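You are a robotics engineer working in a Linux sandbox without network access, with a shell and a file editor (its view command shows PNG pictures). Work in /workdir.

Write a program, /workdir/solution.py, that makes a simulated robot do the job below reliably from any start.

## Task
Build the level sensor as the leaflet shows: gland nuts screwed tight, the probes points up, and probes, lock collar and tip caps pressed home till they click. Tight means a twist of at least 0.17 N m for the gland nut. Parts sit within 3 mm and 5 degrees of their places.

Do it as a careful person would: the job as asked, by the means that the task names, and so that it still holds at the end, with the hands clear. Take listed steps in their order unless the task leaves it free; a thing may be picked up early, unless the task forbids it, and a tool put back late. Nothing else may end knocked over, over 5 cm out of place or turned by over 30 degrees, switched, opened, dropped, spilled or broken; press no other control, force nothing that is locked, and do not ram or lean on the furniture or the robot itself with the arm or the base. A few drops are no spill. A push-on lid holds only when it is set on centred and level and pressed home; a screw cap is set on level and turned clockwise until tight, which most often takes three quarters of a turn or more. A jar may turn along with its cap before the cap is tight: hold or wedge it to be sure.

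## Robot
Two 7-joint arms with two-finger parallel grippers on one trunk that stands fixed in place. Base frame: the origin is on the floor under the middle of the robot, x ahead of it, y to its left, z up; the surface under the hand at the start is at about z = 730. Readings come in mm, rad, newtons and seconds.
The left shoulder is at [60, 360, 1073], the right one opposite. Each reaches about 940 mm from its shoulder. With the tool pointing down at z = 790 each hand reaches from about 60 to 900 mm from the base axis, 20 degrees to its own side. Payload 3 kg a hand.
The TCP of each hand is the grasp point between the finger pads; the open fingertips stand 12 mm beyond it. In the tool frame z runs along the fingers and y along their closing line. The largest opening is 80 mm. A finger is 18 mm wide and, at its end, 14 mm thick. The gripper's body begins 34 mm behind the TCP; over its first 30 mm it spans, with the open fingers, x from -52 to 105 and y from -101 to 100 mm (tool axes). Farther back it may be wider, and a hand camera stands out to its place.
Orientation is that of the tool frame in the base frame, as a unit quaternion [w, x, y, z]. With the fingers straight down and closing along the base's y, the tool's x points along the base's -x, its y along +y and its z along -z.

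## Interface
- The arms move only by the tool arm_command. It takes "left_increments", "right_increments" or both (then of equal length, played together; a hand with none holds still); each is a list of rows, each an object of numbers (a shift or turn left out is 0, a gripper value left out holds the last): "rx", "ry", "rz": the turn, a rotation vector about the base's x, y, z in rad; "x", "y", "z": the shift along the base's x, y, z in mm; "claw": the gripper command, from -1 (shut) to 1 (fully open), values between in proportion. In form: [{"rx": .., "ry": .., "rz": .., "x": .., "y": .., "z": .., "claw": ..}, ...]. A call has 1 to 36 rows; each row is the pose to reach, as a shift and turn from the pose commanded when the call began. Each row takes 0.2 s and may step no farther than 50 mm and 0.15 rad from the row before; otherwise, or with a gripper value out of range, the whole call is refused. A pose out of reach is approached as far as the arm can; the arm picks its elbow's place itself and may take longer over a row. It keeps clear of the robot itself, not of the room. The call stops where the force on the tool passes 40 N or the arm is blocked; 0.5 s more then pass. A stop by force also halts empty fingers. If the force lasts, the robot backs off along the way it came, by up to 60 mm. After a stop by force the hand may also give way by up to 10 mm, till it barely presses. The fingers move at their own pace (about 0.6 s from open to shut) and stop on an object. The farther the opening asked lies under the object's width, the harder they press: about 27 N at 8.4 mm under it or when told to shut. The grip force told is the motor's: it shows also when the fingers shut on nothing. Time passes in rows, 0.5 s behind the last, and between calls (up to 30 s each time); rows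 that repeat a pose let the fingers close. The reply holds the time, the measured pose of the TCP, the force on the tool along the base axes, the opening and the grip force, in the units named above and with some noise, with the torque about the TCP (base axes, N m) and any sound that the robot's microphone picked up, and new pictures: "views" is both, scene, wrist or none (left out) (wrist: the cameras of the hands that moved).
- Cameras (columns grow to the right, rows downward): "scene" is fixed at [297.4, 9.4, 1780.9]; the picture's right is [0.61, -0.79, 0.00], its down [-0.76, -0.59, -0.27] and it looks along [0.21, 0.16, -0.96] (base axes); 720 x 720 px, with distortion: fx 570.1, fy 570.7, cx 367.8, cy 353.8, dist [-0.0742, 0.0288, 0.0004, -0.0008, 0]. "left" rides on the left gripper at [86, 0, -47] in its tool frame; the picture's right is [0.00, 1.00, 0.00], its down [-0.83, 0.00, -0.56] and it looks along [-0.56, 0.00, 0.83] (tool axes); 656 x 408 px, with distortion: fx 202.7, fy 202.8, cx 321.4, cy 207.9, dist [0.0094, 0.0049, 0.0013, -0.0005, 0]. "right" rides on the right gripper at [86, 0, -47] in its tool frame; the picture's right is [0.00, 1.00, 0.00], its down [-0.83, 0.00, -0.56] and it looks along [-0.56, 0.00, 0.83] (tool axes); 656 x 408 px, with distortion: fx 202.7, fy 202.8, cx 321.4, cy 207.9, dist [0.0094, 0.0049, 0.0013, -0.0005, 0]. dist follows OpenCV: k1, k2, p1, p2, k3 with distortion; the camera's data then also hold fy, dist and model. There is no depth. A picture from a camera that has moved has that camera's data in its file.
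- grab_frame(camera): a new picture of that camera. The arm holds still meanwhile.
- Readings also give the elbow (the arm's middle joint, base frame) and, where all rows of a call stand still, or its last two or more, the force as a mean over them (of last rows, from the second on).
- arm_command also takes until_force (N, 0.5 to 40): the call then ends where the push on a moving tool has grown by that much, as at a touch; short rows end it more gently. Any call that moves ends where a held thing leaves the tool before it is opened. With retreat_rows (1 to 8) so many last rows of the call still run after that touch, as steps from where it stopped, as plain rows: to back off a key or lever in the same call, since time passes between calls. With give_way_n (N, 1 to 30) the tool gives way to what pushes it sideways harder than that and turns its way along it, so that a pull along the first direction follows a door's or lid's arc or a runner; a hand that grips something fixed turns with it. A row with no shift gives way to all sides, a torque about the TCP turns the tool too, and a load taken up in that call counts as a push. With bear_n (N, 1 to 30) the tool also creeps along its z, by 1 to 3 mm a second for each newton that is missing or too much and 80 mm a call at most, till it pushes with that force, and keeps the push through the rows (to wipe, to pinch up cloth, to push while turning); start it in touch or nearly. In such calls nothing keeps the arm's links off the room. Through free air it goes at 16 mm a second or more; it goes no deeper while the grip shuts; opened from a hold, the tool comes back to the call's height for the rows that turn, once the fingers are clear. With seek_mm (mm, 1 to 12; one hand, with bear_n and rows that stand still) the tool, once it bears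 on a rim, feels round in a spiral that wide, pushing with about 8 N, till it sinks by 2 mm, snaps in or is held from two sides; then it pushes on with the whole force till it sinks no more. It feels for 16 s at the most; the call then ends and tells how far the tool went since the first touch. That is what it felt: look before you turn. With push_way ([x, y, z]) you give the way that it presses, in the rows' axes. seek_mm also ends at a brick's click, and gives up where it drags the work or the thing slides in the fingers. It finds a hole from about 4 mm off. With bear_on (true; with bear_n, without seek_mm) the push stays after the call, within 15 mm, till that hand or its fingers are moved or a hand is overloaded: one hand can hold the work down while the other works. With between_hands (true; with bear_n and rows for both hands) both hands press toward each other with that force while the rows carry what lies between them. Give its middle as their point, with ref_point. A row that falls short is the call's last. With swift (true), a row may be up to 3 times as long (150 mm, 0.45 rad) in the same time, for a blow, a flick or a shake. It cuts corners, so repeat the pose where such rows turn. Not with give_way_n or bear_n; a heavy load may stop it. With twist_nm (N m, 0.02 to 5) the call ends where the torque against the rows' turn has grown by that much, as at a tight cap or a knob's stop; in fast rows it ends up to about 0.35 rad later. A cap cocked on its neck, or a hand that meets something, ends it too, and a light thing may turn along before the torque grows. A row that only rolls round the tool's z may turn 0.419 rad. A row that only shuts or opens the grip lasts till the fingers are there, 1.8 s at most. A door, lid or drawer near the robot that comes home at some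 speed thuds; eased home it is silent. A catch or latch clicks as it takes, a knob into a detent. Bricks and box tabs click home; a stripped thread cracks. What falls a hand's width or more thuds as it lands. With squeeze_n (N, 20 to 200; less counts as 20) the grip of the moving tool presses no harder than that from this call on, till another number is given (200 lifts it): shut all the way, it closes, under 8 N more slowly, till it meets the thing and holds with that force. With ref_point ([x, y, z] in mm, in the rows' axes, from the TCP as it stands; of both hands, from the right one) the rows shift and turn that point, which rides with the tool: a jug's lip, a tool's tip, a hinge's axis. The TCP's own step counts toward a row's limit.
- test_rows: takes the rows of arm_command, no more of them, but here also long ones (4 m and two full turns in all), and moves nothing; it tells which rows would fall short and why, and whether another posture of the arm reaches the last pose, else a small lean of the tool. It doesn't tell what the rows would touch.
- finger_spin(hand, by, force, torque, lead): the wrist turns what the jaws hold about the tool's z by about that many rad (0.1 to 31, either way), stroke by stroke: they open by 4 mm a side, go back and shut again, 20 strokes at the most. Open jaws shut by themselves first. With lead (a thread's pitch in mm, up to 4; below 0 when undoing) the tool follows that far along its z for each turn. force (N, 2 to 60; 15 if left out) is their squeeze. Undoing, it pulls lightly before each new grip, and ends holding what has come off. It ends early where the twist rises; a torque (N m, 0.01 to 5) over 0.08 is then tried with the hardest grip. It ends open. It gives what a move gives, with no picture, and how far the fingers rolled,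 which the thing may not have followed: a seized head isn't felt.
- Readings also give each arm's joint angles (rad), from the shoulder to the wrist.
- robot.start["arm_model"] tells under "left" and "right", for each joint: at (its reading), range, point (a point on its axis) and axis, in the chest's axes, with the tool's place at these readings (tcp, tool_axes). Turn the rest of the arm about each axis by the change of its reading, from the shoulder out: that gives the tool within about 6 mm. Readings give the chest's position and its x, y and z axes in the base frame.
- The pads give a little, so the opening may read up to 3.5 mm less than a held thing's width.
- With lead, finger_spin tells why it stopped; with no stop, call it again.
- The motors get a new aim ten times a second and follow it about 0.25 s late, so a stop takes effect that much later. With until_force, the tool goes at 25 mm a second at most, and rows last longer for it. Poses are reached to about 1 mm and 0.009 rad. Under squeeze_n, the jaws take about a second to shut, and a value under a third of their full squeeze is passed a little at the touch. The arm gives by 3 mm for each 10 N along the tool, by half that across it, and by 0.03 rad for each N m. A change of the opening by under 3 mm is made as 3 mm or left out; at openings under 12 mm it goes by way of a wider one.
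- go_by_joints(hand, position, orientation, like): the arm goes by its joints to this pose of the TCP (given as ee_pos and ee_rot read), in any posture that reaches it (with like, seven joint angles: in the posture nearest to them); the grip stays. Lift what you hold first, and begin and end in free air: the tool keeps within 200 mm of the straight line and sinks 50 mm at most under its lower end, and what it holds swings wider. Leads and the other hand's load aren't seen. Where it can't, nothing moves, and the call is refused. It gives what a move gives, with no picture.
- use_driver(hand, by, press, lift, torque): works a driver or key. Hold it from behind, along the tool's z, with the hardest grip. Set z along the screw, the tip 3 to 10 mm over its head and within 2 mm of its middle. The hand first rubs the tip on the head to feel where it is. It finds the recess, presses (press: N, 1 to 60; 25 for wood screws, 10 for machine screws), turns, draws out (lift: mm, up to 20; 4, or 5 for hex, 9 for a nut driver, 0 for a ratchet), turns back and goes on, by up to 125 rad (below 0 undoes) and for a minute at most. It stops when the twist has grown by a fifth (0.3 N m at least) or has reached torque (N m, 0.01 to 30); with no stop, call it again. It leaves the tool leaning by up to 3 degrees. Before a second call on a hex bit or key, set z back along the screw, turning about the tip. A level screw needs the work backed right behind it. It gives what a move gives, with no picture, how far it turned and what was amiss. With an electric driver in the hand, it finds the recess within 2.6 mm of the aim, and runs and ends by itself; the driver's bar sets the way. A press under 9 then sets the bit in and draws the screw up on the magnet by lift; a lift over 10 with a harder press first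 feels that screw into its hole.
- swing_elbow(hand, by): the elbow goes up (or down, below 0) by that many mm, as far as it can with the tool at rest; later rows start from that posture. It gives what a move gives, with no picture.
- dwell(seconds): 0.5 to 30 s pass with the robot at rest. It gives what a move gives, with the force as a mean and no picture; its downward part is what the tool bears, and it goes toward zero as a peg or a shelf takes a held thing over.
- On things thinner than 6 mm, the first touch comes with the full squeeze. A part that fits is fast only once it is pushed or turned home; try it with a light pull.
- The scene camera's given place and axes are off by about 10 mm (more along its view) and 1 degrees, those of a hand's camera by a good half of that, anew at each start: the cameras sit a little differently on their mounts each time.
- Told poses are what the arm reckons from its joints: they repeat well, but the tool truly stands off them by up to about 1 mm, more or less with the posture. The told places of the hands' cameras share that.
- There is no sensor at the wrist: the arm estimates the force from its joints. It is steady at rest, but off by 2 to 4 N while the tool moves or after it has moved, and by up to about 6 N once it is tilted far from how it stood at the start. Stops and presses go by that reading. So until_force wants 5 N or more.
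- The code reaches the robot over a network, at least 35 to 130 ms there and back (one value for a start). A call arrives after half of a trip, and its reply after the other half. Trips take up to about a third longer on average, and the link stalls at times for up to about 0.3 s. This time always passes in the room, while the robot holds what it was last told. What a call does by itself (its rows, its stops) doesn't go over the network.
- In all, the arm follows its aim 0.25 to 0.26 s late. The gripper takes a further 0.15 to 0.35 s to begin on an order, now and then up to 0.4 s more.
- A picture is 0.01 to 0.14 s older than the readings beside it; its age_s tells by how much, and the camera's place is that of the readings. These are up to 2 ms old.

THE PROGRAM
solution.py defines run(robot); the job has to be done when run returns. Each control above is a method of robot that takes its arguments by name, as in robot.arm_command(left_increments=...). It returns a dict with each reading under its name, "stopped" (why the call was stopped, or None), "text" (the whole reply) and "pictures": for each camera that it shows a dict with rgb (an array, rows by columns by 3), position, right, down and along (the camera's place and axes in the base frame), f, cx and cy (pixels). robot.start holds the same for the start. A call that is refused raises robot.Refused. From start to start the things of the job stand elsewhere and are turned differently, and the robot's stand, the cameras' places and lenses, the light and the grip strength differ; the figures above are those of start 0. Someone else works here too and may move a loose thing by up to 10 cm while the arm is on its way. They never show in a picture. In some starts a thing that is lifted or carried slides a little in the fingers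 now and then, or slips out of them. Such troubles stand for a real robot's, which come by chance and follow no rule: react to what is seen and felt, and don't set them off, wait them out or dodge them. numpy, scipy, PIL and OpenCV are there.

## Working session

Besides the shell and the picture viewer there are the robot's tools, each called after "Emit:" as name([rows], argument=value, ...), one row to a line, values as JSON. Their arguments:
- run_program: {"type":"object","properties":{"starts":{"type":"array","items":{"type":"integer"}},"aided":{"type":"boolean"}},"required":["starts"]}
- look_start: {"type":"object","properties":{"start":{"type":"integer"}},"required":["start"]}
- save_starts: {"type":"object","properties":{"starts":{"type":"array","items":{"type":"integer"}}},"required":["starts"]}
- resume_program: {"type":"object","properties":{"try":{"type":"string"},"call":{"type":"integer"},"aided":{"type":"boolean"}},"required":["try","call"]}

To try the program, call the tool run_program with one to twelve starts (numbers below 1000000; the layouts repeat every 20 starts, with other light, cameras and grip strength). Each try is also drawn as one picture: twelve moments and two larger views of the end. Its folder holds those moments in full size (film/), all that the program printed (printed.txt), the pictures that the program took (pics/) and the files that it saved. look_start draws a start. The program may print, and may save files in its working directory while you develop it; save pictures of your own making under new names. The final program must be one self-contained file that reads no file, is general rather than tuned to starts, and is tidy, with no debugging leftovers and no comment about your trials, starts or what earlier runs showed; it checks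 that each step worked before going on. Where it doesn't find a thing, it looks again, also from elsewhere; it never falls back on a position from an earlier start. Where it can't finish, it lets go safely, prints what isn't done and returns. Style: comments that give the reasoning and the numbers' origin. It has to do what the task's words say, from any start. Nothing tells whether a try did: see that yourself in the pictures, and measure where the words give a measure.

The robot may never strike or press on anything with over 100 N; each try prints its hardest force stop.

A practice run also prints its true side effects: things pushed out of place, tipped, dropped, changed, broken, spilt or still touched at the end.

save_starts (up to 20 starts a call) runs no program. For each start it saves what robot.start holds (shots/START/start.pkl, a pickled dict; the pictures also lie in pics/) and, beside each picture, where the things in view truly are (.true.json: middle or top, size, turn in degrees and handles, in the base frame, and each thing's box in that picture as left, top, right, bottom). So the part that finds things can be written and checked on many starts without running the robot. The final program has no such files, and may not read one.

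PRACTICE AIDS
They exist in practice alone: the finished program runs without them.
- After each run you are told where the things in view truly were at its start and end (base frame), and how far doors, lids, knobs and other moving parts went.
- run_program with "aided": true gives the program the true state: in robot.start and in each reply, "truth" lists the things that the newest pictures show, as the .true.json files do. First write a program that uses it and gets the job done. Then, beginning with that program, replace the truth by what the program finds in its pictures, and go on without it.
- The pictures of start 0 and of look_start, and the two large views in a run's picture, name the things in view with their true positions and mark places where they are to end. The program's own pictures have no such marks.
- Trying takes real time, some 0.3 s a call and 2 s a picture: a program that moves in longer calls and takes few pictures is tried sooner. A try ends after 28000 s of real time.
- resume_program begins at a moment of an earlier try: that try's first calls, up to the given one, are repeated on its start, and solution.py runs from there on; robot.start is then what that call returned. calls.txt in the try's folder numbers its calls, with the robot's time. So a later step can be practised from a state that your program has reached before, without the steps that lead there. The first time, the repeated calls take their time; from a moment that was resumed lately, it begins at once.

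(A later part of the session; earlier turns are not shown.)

```bash
cd /workdir && cat src/60_survey.py
```

```text
# ---------------------------------------------------------------------------
# Taking stock: cameras, boards, leaflet and loose parts.
# ---------------------------------------------------------------------------

def balance_white(view):
    """Set the camera's gains by the green of the table."""
    chart = Chart((600, 200), 200, 8)
    pixels = view.project(np.dstack([chart.xy, np.full(chart.xy.shape[:2], TABLE)]))
    colours = np.stack([sample(view.raw[..., i], pixels) for i in range(3)], -1)[sample(view.clear_of(), pixels) > 0]
    green = colours[colours[:, 1] > colours[:, ::2].max(1)]
    if len(green) < 100:
        raise Mishap('the table is not in sight')
    view.lens.gain = TABLE_RGB / np.median(green, 0)
    view.balance()


def find_boards(views):
    """The board of the probes, on the left, and that of the sleeves."""
    chart, masks = Chart((600, 200), 750, 5), [view.clear_of() for view in views]
    layer = chart.of('wood', TABLE + BOARD_HEIGHT, views, masks) - chart.of('table', TABLE, views, masks)
    found = chart.peaks(lambda yaw: chart.patch(layer, yaw, 260, 250, 20), np.arange(-32, 33, 4), 250, 2)
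    if found[1][0] < 0.6:   # a board on the bare table would score 2
        raise Mishap('the two boards are not in sight')
    return [Part(shape, frame((*place, TABLE), yaw))
            for shape, (_, place, yaw) in zip((ROD_BOARD, SLEEVE_BOARD), sorted(found, key=lambda peak: -peak[1][1]))]


def find_leaflet(scene, views):
    """At each height the sheet is a white line, further back the higher it is; under and over it there is none."""
    chart, masks = Chart((750, 250), 450, 8), [view.clear_of() for view in views]
    layers = {z: chart.of('white', TABLE + z, views, masks, unseen=0.4) for z in (-15, 15, 70, 130, 190, 248, 280)}

    def score(yaw):
        total = 0
        for z, layer in layers.items():
            back = z * np.tan(np.radians(LEAFLET_LEAN))
            line = chart.cover(layer, yaw, 8, 420, back)
            beyond_ends = 8 * chart.cover(layer, yaw, 8, 480, back) - 7 * line
            total = total + (line - beyond_ends if 0 < z < LEAFLET.height else -line)
        return total

    _, place, yaw = chart.peaks(score, np.arange(-45, 46, 3), 100)[0]
    fit = scene.fit(Part(LEAFLET, frame((*place, TABLE), yaw)), views, (15, 15, 0, 0, 0, 4), masks,
                    reaches=(10, 6, 4, 3, 3))
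    if fit.score < 0.15:   # its print, and a camera not yet calibrated, keep the score low
        raise Mishap('the leaflet is not in sight')
    return fit.part


def calibrate(plank, views):
    """Find the camera's true mount and the board's true place at once: only the right mount puts the board in the
    same place from all sides. The pads, which are too near to be found at first, then fix it more finely.
    Returns the board's pose."""
    found = np.zeros(10)   # the mount; the board's shift and turn

    def board_alone(step, view):
        x = found + step
        return [(view.project(carry(plank.pose @ frame(x[6:9], x[9]), plank.shape.solids[0][0]), x[:6]), 'wood')]

    def with_pads(step, view):
        pads = [block((-9, 9), side * (view.gap / 2 + np.array([0.1, 9.2])), (-5.5, 9.3)) for side in (-1, 1)]
        return board_alone(step, view) + [(view.project(carry(view.tool, pad), (found + step)[:6]), 'black')
                                          for pad in pads]

    for outlines, doubt, reaches, needed in (
            (board_alone, (6, 6, 9, 0.8, 0.8, 0.8, 12, 12, 0, 3), (24, 14, 8, 4, 2), 0.7),
            (with_pads, (4, 4, 4, 0.8, 0.8, 0.8, 3, 3, 1, 1), (8, 4, 2, 2), 0.55)):
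        masks = [view.clear_of(fingers=outlines is board_alone) for view in views]
        step, on_edges = adjust(outlines, doubt, views, masks, reaches)
        if on_edges < needed:
            raise Mishap(f'the outline of the {plank.shape.name} does not fit')
        found += step
    views[0].lens.mount = found[:6]
    return plank.pose @ frame((*found[6:8], 0), found[9])


def with_gland_ahead(head, views):
    """The head's body is the same both ways round; the black cable gland tells its ends apart."""
    ways = [head.pose, head.pose @ frame(yaw=180)]
    blackness = []
    for pose in ways:
        body, gland = Part(HEAD, pose).solids[:2]
        seen = [np.zeros(0)]
        for view in views:
            zone = np.zeros(view.light.shape, np.uint8)
            view.paint(zone, gland, 1)
            seen.append(view.look('black')[zone * view.clear_of([body]) > 0])
        seen = np.concatenate(seen)
        blackness.append(seen.mean() if len(seen) > 40 else 0.2)
    if abs(blackness[0] - blackness[1]) < 0.13:
        raise Mishap('the cable gland is not in sight')
    return ways[np.argmax(blackness)]


class Tabletop:
    """Where the bare table is, for finding room to put things."""

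    def __init__(self, scene, views, head):
        self.scene, self.chart = scene, Chart((600, 250), 800, 5)
        self.cells = np.dstack([self.chart.xy, np.zeros(self.chart.xy.shape[:2])])
        solids = scene.solids()
        green = self.chart.of('table', TABLE, views, [view.clear_of(solids) for view in views]) > 0.5
        inner = self.chart.xy[cv2.erode(np.uint8(green), np.ones((5, 5))) > 0]   # 10 mm in, and free of specks
        self.corners = np.percentile(inner, (0.3, 99.7), 0) + ((-10,), (10,))
        under_things = Relief([solid for part in scene.parts if part.shape.small or part is head
                               for solid in part.solids], 25).at(self.cells) > TABLE
        self.bare = cv2.morphologyEx(np.uint8(green | under_things), cv2.MORPH_CLOSE, np.ones((3, 3))) > 0

    def room(self, without):
        """For each cell, how far it is to the end of the bare table, and to anything that stands up."""
        top = self.scene.relief(3, without).at(self.cells)
        return [self.chart.step * cv2.distanceTransform(np.uint8(free), cv2.DIST_L2, 5)
                for free in (self.bare & (top <= TABLE), top <= TABLE + BOARD_HEIGHT)]

    def distance(self, place):
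        return np.linalg.norm(self.chart.xy - place[:2], axis=2)

    def least_along(self, layer, yaw, length):
        """The least value of the layer along a line through each cell."""
        half = length / 2 / self.chart.step
        line = np.zeros((2 * int(half) + 3,) * 2, np.uint8)
        ends = [tuple(int(round(int(half) + 1 + side * half * value)) for value in heading(yaw)[1::-1])
                for side in (-1, 1)]
        return cv2.erode(layer, cv2.line(line, *ends, 1))


class Crew:
    """Both hands with their cameras. It finds things, and keeps the scene up to date."""

    def __init__(self, robot):
        self.link, self.scene = Link(robot), Scene()
        self.hands = self.left, self.right = [Hand(self.link, self.scene, side) for side in ('left', 'right')]
        self.hand = self.left   # only one hand is over the table at a time
        self.tabletop = None
        self.measured = None    # the part last examined, while no hand has gone for it
        self.overlooks = 0

    def turn_to(self, hand):
        self.hand = hand
        (self.right if hand is self.left else self.left).park()
        return hand

    def hand_for(self, place):
        """The nearer hand; the right one takes a wider share, as the boards stand left of the middle."""
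        to_left, to_right = (apart(place, hand.shoulder) for hand in self.hands)
        return self.right if to_right < to_left + 90 * (to_right < 760) else self.left

    @property
    def elsewhere(self):
        """A shift that makes each new search look from other places."""
        return 50 * heading(100 * self.overlooks) * (self.overlooks > 1)

    def overlook(self):
        """A picture from each hand, high over its half of the table."""
        self.overlooks, views = self.overlooks + 1, []
        for hand, y in sorted(zip(self.hands, (420, -130)), key=lambda pair: pair[0] is not self.hand):
            hand.travel([Choice(0, Stance(self.elsewhere + (400, y, 1110), 0), gap=Hand.WIDE)])
            views.append(hand.look())
        return views

    def survey(self):
        """Calibrate the cameras and take stock. Returns the sensor head."""
        scene = self.scene
        scene.boards, scene.parts, scene.astray = [], [], []
        overviews = self.overlook()
        for view in overviews:
            balance_white(view)
        scene.boards = find_boards(overviews)
        scene.parts = [find_leaflet(scene, overviews)]

        views = overviews[:]
        for hand, plank in zip((self.right, self.left), scene.boards[::-1]):
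            scene.parts += scene.slots(plank)
            close = self.turn_to(hand).look_round(plank.middle, 4, 160 + 15 * self.overlooks, scene.parts + [plank])
            scene.move_board(plank, calibrate(plank, close))
            hand.margin = 12.
            views += close
            for shape, count in ((NUT, 3), (COLLAR, 1), (CAP, 3)) if plank.shape is SLEEVE_BOARD else ():
                found = scene.discover(shape, plank.middle, 240, close, count)
                scene.parts += found
                scene.astray += [Part(shape, plank.pose) for _ in range(count - len(found))]
        scene.parts[0] = find_leaflet(scene, overviews)
        for head in scene.discover(HEAD, (scene.boards[0].middle + scene.boards[1].middle) / 2, 400, views, 1):
            scene.parts.append(head)
            self.tabletop = Tabletop(scene, views, head)
            scene.table = self.tabletop.corners
            return head
        raise Mishap('the sensor head is not in sight')

    def check_boards(self):
        """The boards are loose, too."""
        views = self.overlook()
        for plank, rough in zip(self.scene.boards, find_boards(views)):
            fit = self.scene.fit(rough, views, (8, 8, 0, 0, 0, 3), [view.clear_of() for view in views],
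                                 reaches=(8, 4, 2, 2))
            if fit.score > SEEN and np.abs(fit.part.solids[0] - plank.solids[0]).max() > 5:
                self.scene.move_board(plank, fit.part.pose)

    def search(self, part, everywhere):
        """Look for a part that has gone astray round the place where it was last, and then, if
        asked, all over the table. Tells whether it was found."""
        scene, shape, last = self.scene, part.shape, part.pose
        self.check_boards()
        (front, right), (_, left) = scene.table
        grid = itertools.product((front + 120, front + 360), spread(right + 130, left - 130, 250))
        further = sorted(grid, key=lambda place: apart(place, part.middle)) if everywhere else []
        for place in [part.middle[:2], *further]:
            place = np.array([*place, TABLE + 10]) + self.elsewhere * everywhere
            try:
                views = self.turn_to(self.hand_for(place)).look_round(place, 4, 140 + shape.size / 2, best_slant=18)
            except NoWay:
                continue
            for found in scene.discover(shape, place, 160 + shape.size / 2, views, 2):
                scene.regain(part, found.pose)
                if self.examine(part):
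                    return True
                part.pose = last
        part.sought = True
        return False

    def examine(self, part):
        """Measure from close by how a part lies. Tells whether it is there; if not, it counts as astray."""
        shape, scene, hand = part.shape, self.scene, self.turn_to(self.hand_for(part.middle))
        top = part.middle + UP * part.stands_tall * (shape.height / 2 - 40)
        extent = np.ptp(part.solids[0][:, :2], axis=0).max()
        views = hand.look_round(top, 3 if shape.round else 2, 25 + 30 * part.stands_tall + extent / 3, [part])
        guesses = [part] + sum(scene.spots(shape, part.middle, 30, views, 1, [part]) if shape.small else [], [])
        fit = scene.best(guesses, views, [part])
        moved = apart(fit.part.middle, part.middle)
        there = fit.score > SEEN * (0.75 if moved < 2 else 1) and moved < 35
        if there and shape is PROBE and not fit.part.stands_tall:
            part.pose = fit.part.pose
            for z in (0, PROBE.height):
                views += hand.look_round(carry(part.pose, UP * z), 2, 35, [part])
            fit = by_its_ends(part, views, scene.masks(part, views, [part]))
            there = fit.score > SEEN
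        if not there:
            scene.lose(part)
            return False
        part.pose, self.measured = fit.part.pose, part
        return True
```

```bash
cd /workdir && sed -n 1,270p src/70_job.py
```

```text
# ---------------------------------------------------------------------------
# The job.
# ---------------------------------------------------------------------------

STANDOFF = 22.   # over a grip, for the last look
HOVER = 2.5      # over the mouth of a hole, between tries
PATIENCE = 20    # goes at one step; turning a part over takes some of them


def next_try(misses, reach, doubt):
    """The offset that is likeliest to be within `reach` of a hole which is expected
    within `doubt` of zero, now that these offsets have missed it."""
    chart = Chart((0, 0), 8, 0.25)
    odds = (1 + ((chart.xy / doubt) ** 2).sum(2) / 4) ** -3.5
    for miss in misses:
        odds *= ramp(np.linalg.norm(chart.xy - miss, axis=2), 0.6 * reach, 1.1 * reach) + 0.05
    return chart.peaks(lambda _: cv2.GaussianBlur(odds, (0, 0), reach / 2 / chart.step), [0], 1)[0][1]


class Job:
    def __init__(self, robot):
        self.crew = Crew(robot)
        self.link, self.scene = self.crew.link, self.crew.scene
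        self.work = None
        self.rooms = []     # the clearances round the work, with a tight and a wide margin
        self.fresh = None   # pictures of the work, while nothing has touched it since
        self.goes = 0
        self.snaps = 0      # how many clicks had been heard when this go began
        self.chance = np.random.default_rng(0)

    @property
    def hand(self):
        return self.crew.hand

    def persist(self, step, *arguments):
        """Have goes at a step till it tells that it is done."""
        self.goes = 0
        while self.goes < PATIENCE:
            try:
                if step(*arguments):
                    return True
                self.goes += 1
            except Mishap as mishap:
                print(f'Trying again: {mishap}.')
                self.goes, self.fresh = self.goes + mishap.weight, None
        return False

    def take_stock(self):
        self.work = Work(self.link, self.scene, self.crew.survey())
        return True

    def tidy_up(self, shape):
        """Put down what is not needed now, and look for what has just gone astray: it may lie in the way."""
        if self.hand.load and self.hand.load.shape is not shape:
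            self.set_down()
        for part in self.scene.astray[:]:
            if not part.sought and not self.hand.load:
                self.fresh = None
                self.crew.search(part, everywhere=False)

    def spare(self, shape):
        """The part of this shape to take next: the nearest to the work of those that have given the least trouble."""
        return min((part for part in self.scene.parts if part.shape is shape and part not in self.work.built.values()),
                   key=lambda part: (len(part.failed), apart(part.middle, self.work.head.foot)), default=None)

    def locate(self, shape):
        """A spare part, freshly measured."""
        for part in self.scene.astray:
            if part.shape is shape:
                if self.crew.search(part, everywhere=True):
                    return part
                raise NotFound(f'a {shape.name} is nowhere to be seen')
        part = self.spare(shape)
        if part is not self.crew.measured and not self.crew.examine(part):
            raise Mishap(f'the {shape.name} is not where it was')
        return part

    def inspect(self):
        """Pictures of the work by the camera of the hand that is going to work on it."""
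        if not self.fresh or self.fresh[0].lens is not self.hand.lens:
            work, self.fresh = self.work, None
            top = max(solid[:, 2].max() for part in work.parts for solid in part.solids)
            views = self.hand.look_round(np.array([*work.head.foot[:2], top - 15]), 2, 70, work.parts)
            if not work.track(views):
                work.find_again(self.hand)
            self.fresh = views
        return self.fresh

    # -- Picking up ----------------------------------------------------------

    def plan_grips(self, hand, part, seat=None, without=()):
        """The ways for this hand to take a part, costed along with the way into the seat that each leaves."""
        shape, choices, put_costs = part.shape, [], {}
        grid = list((holds_on_round if shape.round else holds_on_bar)(part))
        ways = [part, part.end_for_end()] if shape.reversible else [part]
        last_resort = [(45, 2.5, 1, 4000)] * bool(part.failed)   # making room comes first
        for penalty, slack, margin, extra in [(0, 6, 4, 0), (12, 4, 2, 0), (30, 2.5, 1, 0), *last_resort]:
            room = Clearance(self.scene, margin, [part, *without], hand)
            for hold in holds_near(grid, extra, shape, self.chance) or grid:
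                if hand.strain(hold.stance) == np.inf or bite(hold.stance, hold.touch) < 2:
                    continue
                gap = min(hold.span + 2 * slack, Hand.WIDE)
                lift = max(room.lift(hold.stance, [hold.width, gap]), 0)
                stance = hold.stance.raised(lift)
                held = bite(stance, hold.touch)
                if held < 2 or meets_palm(stance, part):
                    continue
                cost = hold.cost + penalty + 1.5 * lift + 4 * max(7 - held, 0) + hand.strain(stance)
                if seat:
                    grips = [inverse(stance.pose) @ way.pose for way in ways]
                    key = tuple(np.round([*grips[0][:3, 2] * 10, *grips[0][:3, 3] / 5]))
                    if key not in put_costs:
                        put_costs[key] = min(self.put_cost(hand, part, seat, grip) for grip in grips)
                    cost += put_costs[key]
                # A thin thing that lies flat is only caught with the fingertips right on the table.
                deeper = 2.5 * (min(shape.width, shape.height) <= 5 and lift > 0.5 and not part.stands_tall)
                choices.append(Choice(cost + self.chance.uniform(0, 1 + 6 * len(part.failed)),
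                                      stance.raised(STANDOFF), stance.raised(-deeper), gap, hold.width))
            if least(choices) < (penalty + 12 if margin > 1 else np.inf):
                break
        return choices

    def put_cost(self, hand, part, seat, grip):
        """What it takes to get a part from this grip into its seat, at worst by way of the table."""
        lean = upright_lean(grip)
        detour = 80 + 20 * part.detours + abs(lean - np.clip(lean, -20, 50))
        return min(least(self.plan_puts(hand, seat, grip, step=30)), detour)

    def fetch(self, part, seat=None):
        """Pick a part up with the hand that has the best way to it; if neither has one, make room."""
        nearer = self.crew.hand_for(part.middle)
        self.rooms = [Clearance(self.scene, margin, [part]) for margin in (1.5, 4)]
        plans, costs = {}, {}
        for hand in sorted(self.crew.hands, key=lambda hand: hand is not nearer):
            handicap = 30 * part.failed.count(hand) + 40 * (hand is not nearer)
            if handicap < min(costs.values(), default=np.inf):
                plans[hand] = self.plan_grips(hand, part, seat)
                costs[hand] = least(plans[hand]) + handicap
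        hand = self.crew.turn_to(min(costs, key=costs.get))
        try:
            if not plans[hand] or len(part.failed) % 5 == 4 and not part.stands_tall:
                self.make_room(part, seat)
            if seat:
                self.inspect()
            self.pick(part, plans[hand])
        except Mishap:
            part.failed.append(hand)
            self.crew.measured = None
            raise
        if seat and part.shape.reversible:
            hand.regrip(min((part.pose, part.end_for_end().pose),
                            key=lambda pose: self.put_cost(hand, part, seat, inverse(hand.tool) @ pose)))

    def pick(self, part, choices):
        hand, self.crew.measured = self.hand, None
        choice = hand.travel(choices)
        fit = self.scene.fit(part, [hand.look()], (1, 1, 0, 0, 0, 0), reaches=(4, 3, 2))
        if fit.score > 0.25:
            choice = choice._replace(stance=choice.stance.shifted(fit.part.foot - part.foot))
            part.pose = fit.part.pose
        elif not part.failed:   # if it is found there again, it is only the hand's shadow that hides it
            raise Mishap(f'the {part.shape.name} is no longer where it was')
        hand.settle(lambda: choice.stance.place - hand.stance.place)
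        hand.lower(choice.stance.place[2] - choice.then.place[2], force=8)
        if hand.stance.place[2] > choice.stance.place[2] - STANDOFF + 3:
            hand.rise(STANDOFF)
            raise Mishap(f'the fingers met something on their way down to the {part.shape.name}')
        hand.take(part, choice.width)

    def make_room(self, part, seat):
        """Take away the spare part that keeps the hand from this one. If there is none, push this one."""
        others = [other for other in self.scene.parts if other not in (part, *self.work.parts)
                  and other.shape not in (LEAFLET, PROBE) and apart(other.middle, part.middle) < 160]

        def cost_without(gone):
            return min(least(self.plan_grips(self.hand, part, seat, gone)), 1e3)

        if others and cost_without(others) < cost_without([]) - 20:
            other = min(others, key=lambda other: cost_without([other]) + apart(other.middle, part.middle) / 2
                        - other.shape.height / 4 + 1e3 * len(other.failed))
            if self.crew.examine(other):
                other.failed.append(self.hand)
                self.pick(other, self.plan_grips(self.hand, other))
        elif not part.stands_tall and part not in self.work.built.values():
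            self.shove(part)
        raise Mishap(f'the {part.shape.name} was hard to get at')

    def plan_shoves(self, hand, part):
        """The ways to push a part toward the open with the shut fingers; best near its top, so that one
        on its edge falls flat. A long one may also be pushed round by one of its ends."""
        points, things = carry(part.pose, part.shape.skin), self.scene.relief(0.5, [part])
        tabletop, room = self.crew.tabletop, Clearance(self.scene, 2, [part], hand)
        edge, upright = tabletop.room([part])
        openness = 0.3 * np.minimum(upright, 150) + 0.5 * np.minimum(edge, 40)
        lengthwise, pushes = bearing(part.axis if part.shape.round else part.pose[:, 0]), []
        for way, share, depth in itertools.product(lengthwise + np.arange(0, 360, 30), (0, -0.4, 0.4), (7, 14, 26)):
            along, across, height = carry(inverse(frame(part.middle, way)), points).T
            aside = share * np.ptp(across)
            met = (abs(across - aside) < 7) & (height > height.max() - depth + 2)
            if met.any() and depth < np.ptp(height) + 7:
                tips = carry(frame(part.middle, way), (along[met].min() - 20, aside, height.max() - depth))
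                for turn, lean in itertools.product(range(0, 360, 90), (0, -20, 20, -35, 35, 55)):
                    stance = Stance(tips - 12 * Stance(tips, way + turn, lean).pose[:3, 2], way + turn, lean)
                    cost = depth + 30 * abs(share) + 0.2 * abs(lean) + hand.strain(stance) + self.chance.uniform(0, 15)
                    pushes.append((cost, stance, heading(way), share))

        choices = []
        for cost, stance, way, share in sorted(pushes, key=lambda push: push[0]):
            if cost == np.inf or len(choices) > 40:
                break
            # The fingertips have to stay under the part's top. They reach it after some 8 mm.
            spare = points[:, 2].max() - 2.5 - carry(stance.pose, finger_points(0))[:, 2].min()
            lift = 0
            for length in range(0, 60 if share else 130, 8):
                lift, moved = max(lift, room.lift(stance.shifted(length * way), [0])), max(length - 8, 0) * way
                blocked = (things.at(points + moved) > points[:, 2] + 3).mean() * (1 - 2 * abs(share))
                if lift > spare or blocked > 0.1 or not self.scene.on_table(part.middle + moved + 40 * way):
                    break
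                if length >= 32 and length % 16 == 0:
                    end = stance.raised(lift).shifted(length * way)
                    gain = openness.flat[np.argmin(tabletop.distance(part.middle + moved))] + 0.3 * min(length, 60)
                    choices.append(Choice(cost + hand.strain(end) + 300 * blocked - gain,
                                          stance.raised(lift + STANDOFF), end, gap=1))
        return choices

    def shove(self, part):
        plans = {hand: self.plan_shoves(hand, part) for hand in self.crew.hands}
        hand = self.crew.turn_to(min(plans, key=lambda hand: least(plans[hand]) + 30 * part.failed.count(hand)))
        choice, self.crew.measured = hand.travel(plans[hand]), None
        if not hand.lower(STANDOFF, force=8):
            way = choice.then.place - choice.stance.place + UP * STANDOFF
            hand.send([dict(zip('xyz', way * share)) for share in spread(0, 1, 0.04)[1:]], until_force=10)
        hand.rise(part.shape.width + STANDOFF)
        self.scene.lose(part)

    def regard(self, view):
        """Measure how the load sits in the fingers. One picture tells its distance poorly, so the
        least telling story wins: it is as it was taken, it slid down, or it went any way. Returns its score."""
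        hand, part, shape = self.hand, self.hand.load, self.hand.load.shape
        pivot, masks = frame(hand.stance.place, hand.stance.yaw), [view.clear_of()]
        flat = 0 if shape.round else 1
        turn = 0 if shape.small else 0.2 if shape is PROBE else 200 / shape.size   # a small part's lean hardly shows
        steady = self.scene.fit(part, [view], (0.7, 0.5, 0, flat, turn, flat), masks, pivot, (3, 2, 2))
        stories = [(steady.score - 0.05 * shape.small * apart(steady.part.foot, part.foot) ** 2, steady)]
        any_way = 0.08 if hand.offers > 1 or abs(hand.stance.lean) > 45 and not shape.round else 0.3
        for penalty, xs in ((0.06, [0]), (any_way, [-4, 4])) if shape is not PROBE else ():   # its slide is felt
            turns = 3 * turn * (len(xs) > 1 or not shape.round)
            for x, z, angle in itertools.product(xs, (3, -2, -7), {-turns, 0, turns}):
                guess = Part(shape, pivot @ nudge(np.array([x, 0, z, 0, angle, 0])) @ inverse(pivot) @ part.pose)
                fit = self.scene.fit(guess, [view], (abs(x), 0.5, 4, flat, turns, flat), masks, pivot, (7, 4, 3, 2, 2))
                stories.append((fit.score - penalty, fit))
        fit = max(stories, key=lambda story: story[0])[1]
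        hand.regrip(fit.part.pose)
        return fit.score

    # -- Putting down --------------------------------------------------------

    def plan_puts(self, hand, seat, grip, step=15):
        """The stances from which a part in this grip can go into its seat."""
        shape, mouth, lean = seat.shape, self.work.mouth(seat), upright_lean(grip)
        lopsided = not shape.round and abs(grip[0, 3]) > 16   # the plate would droop
        if abs(grip[1, 2]) > 0.5 or lopsided or abs(lean) > (115 if shape.height > 20 else 38):
            return []
        yaws = bearing(mouth[:, 0]) + np.arange(0, 360, step if shape.round else 180)
        gaps = [shape.width, shape.width + 9]
        may_fall = 0 if seat.fastening != 'lay' else 30 if shape.round else 6
        choices = []
        for stance in (carrying(grip, mouth, yaw) for yaw in yaws):
            home = stance.raised(seat.foot - seat.mouth)
            cost = hand.strain(stance.raised(25)) + hand.strain(home) + 0.1 * abs(lean) + 15 * (lean < -45)
```

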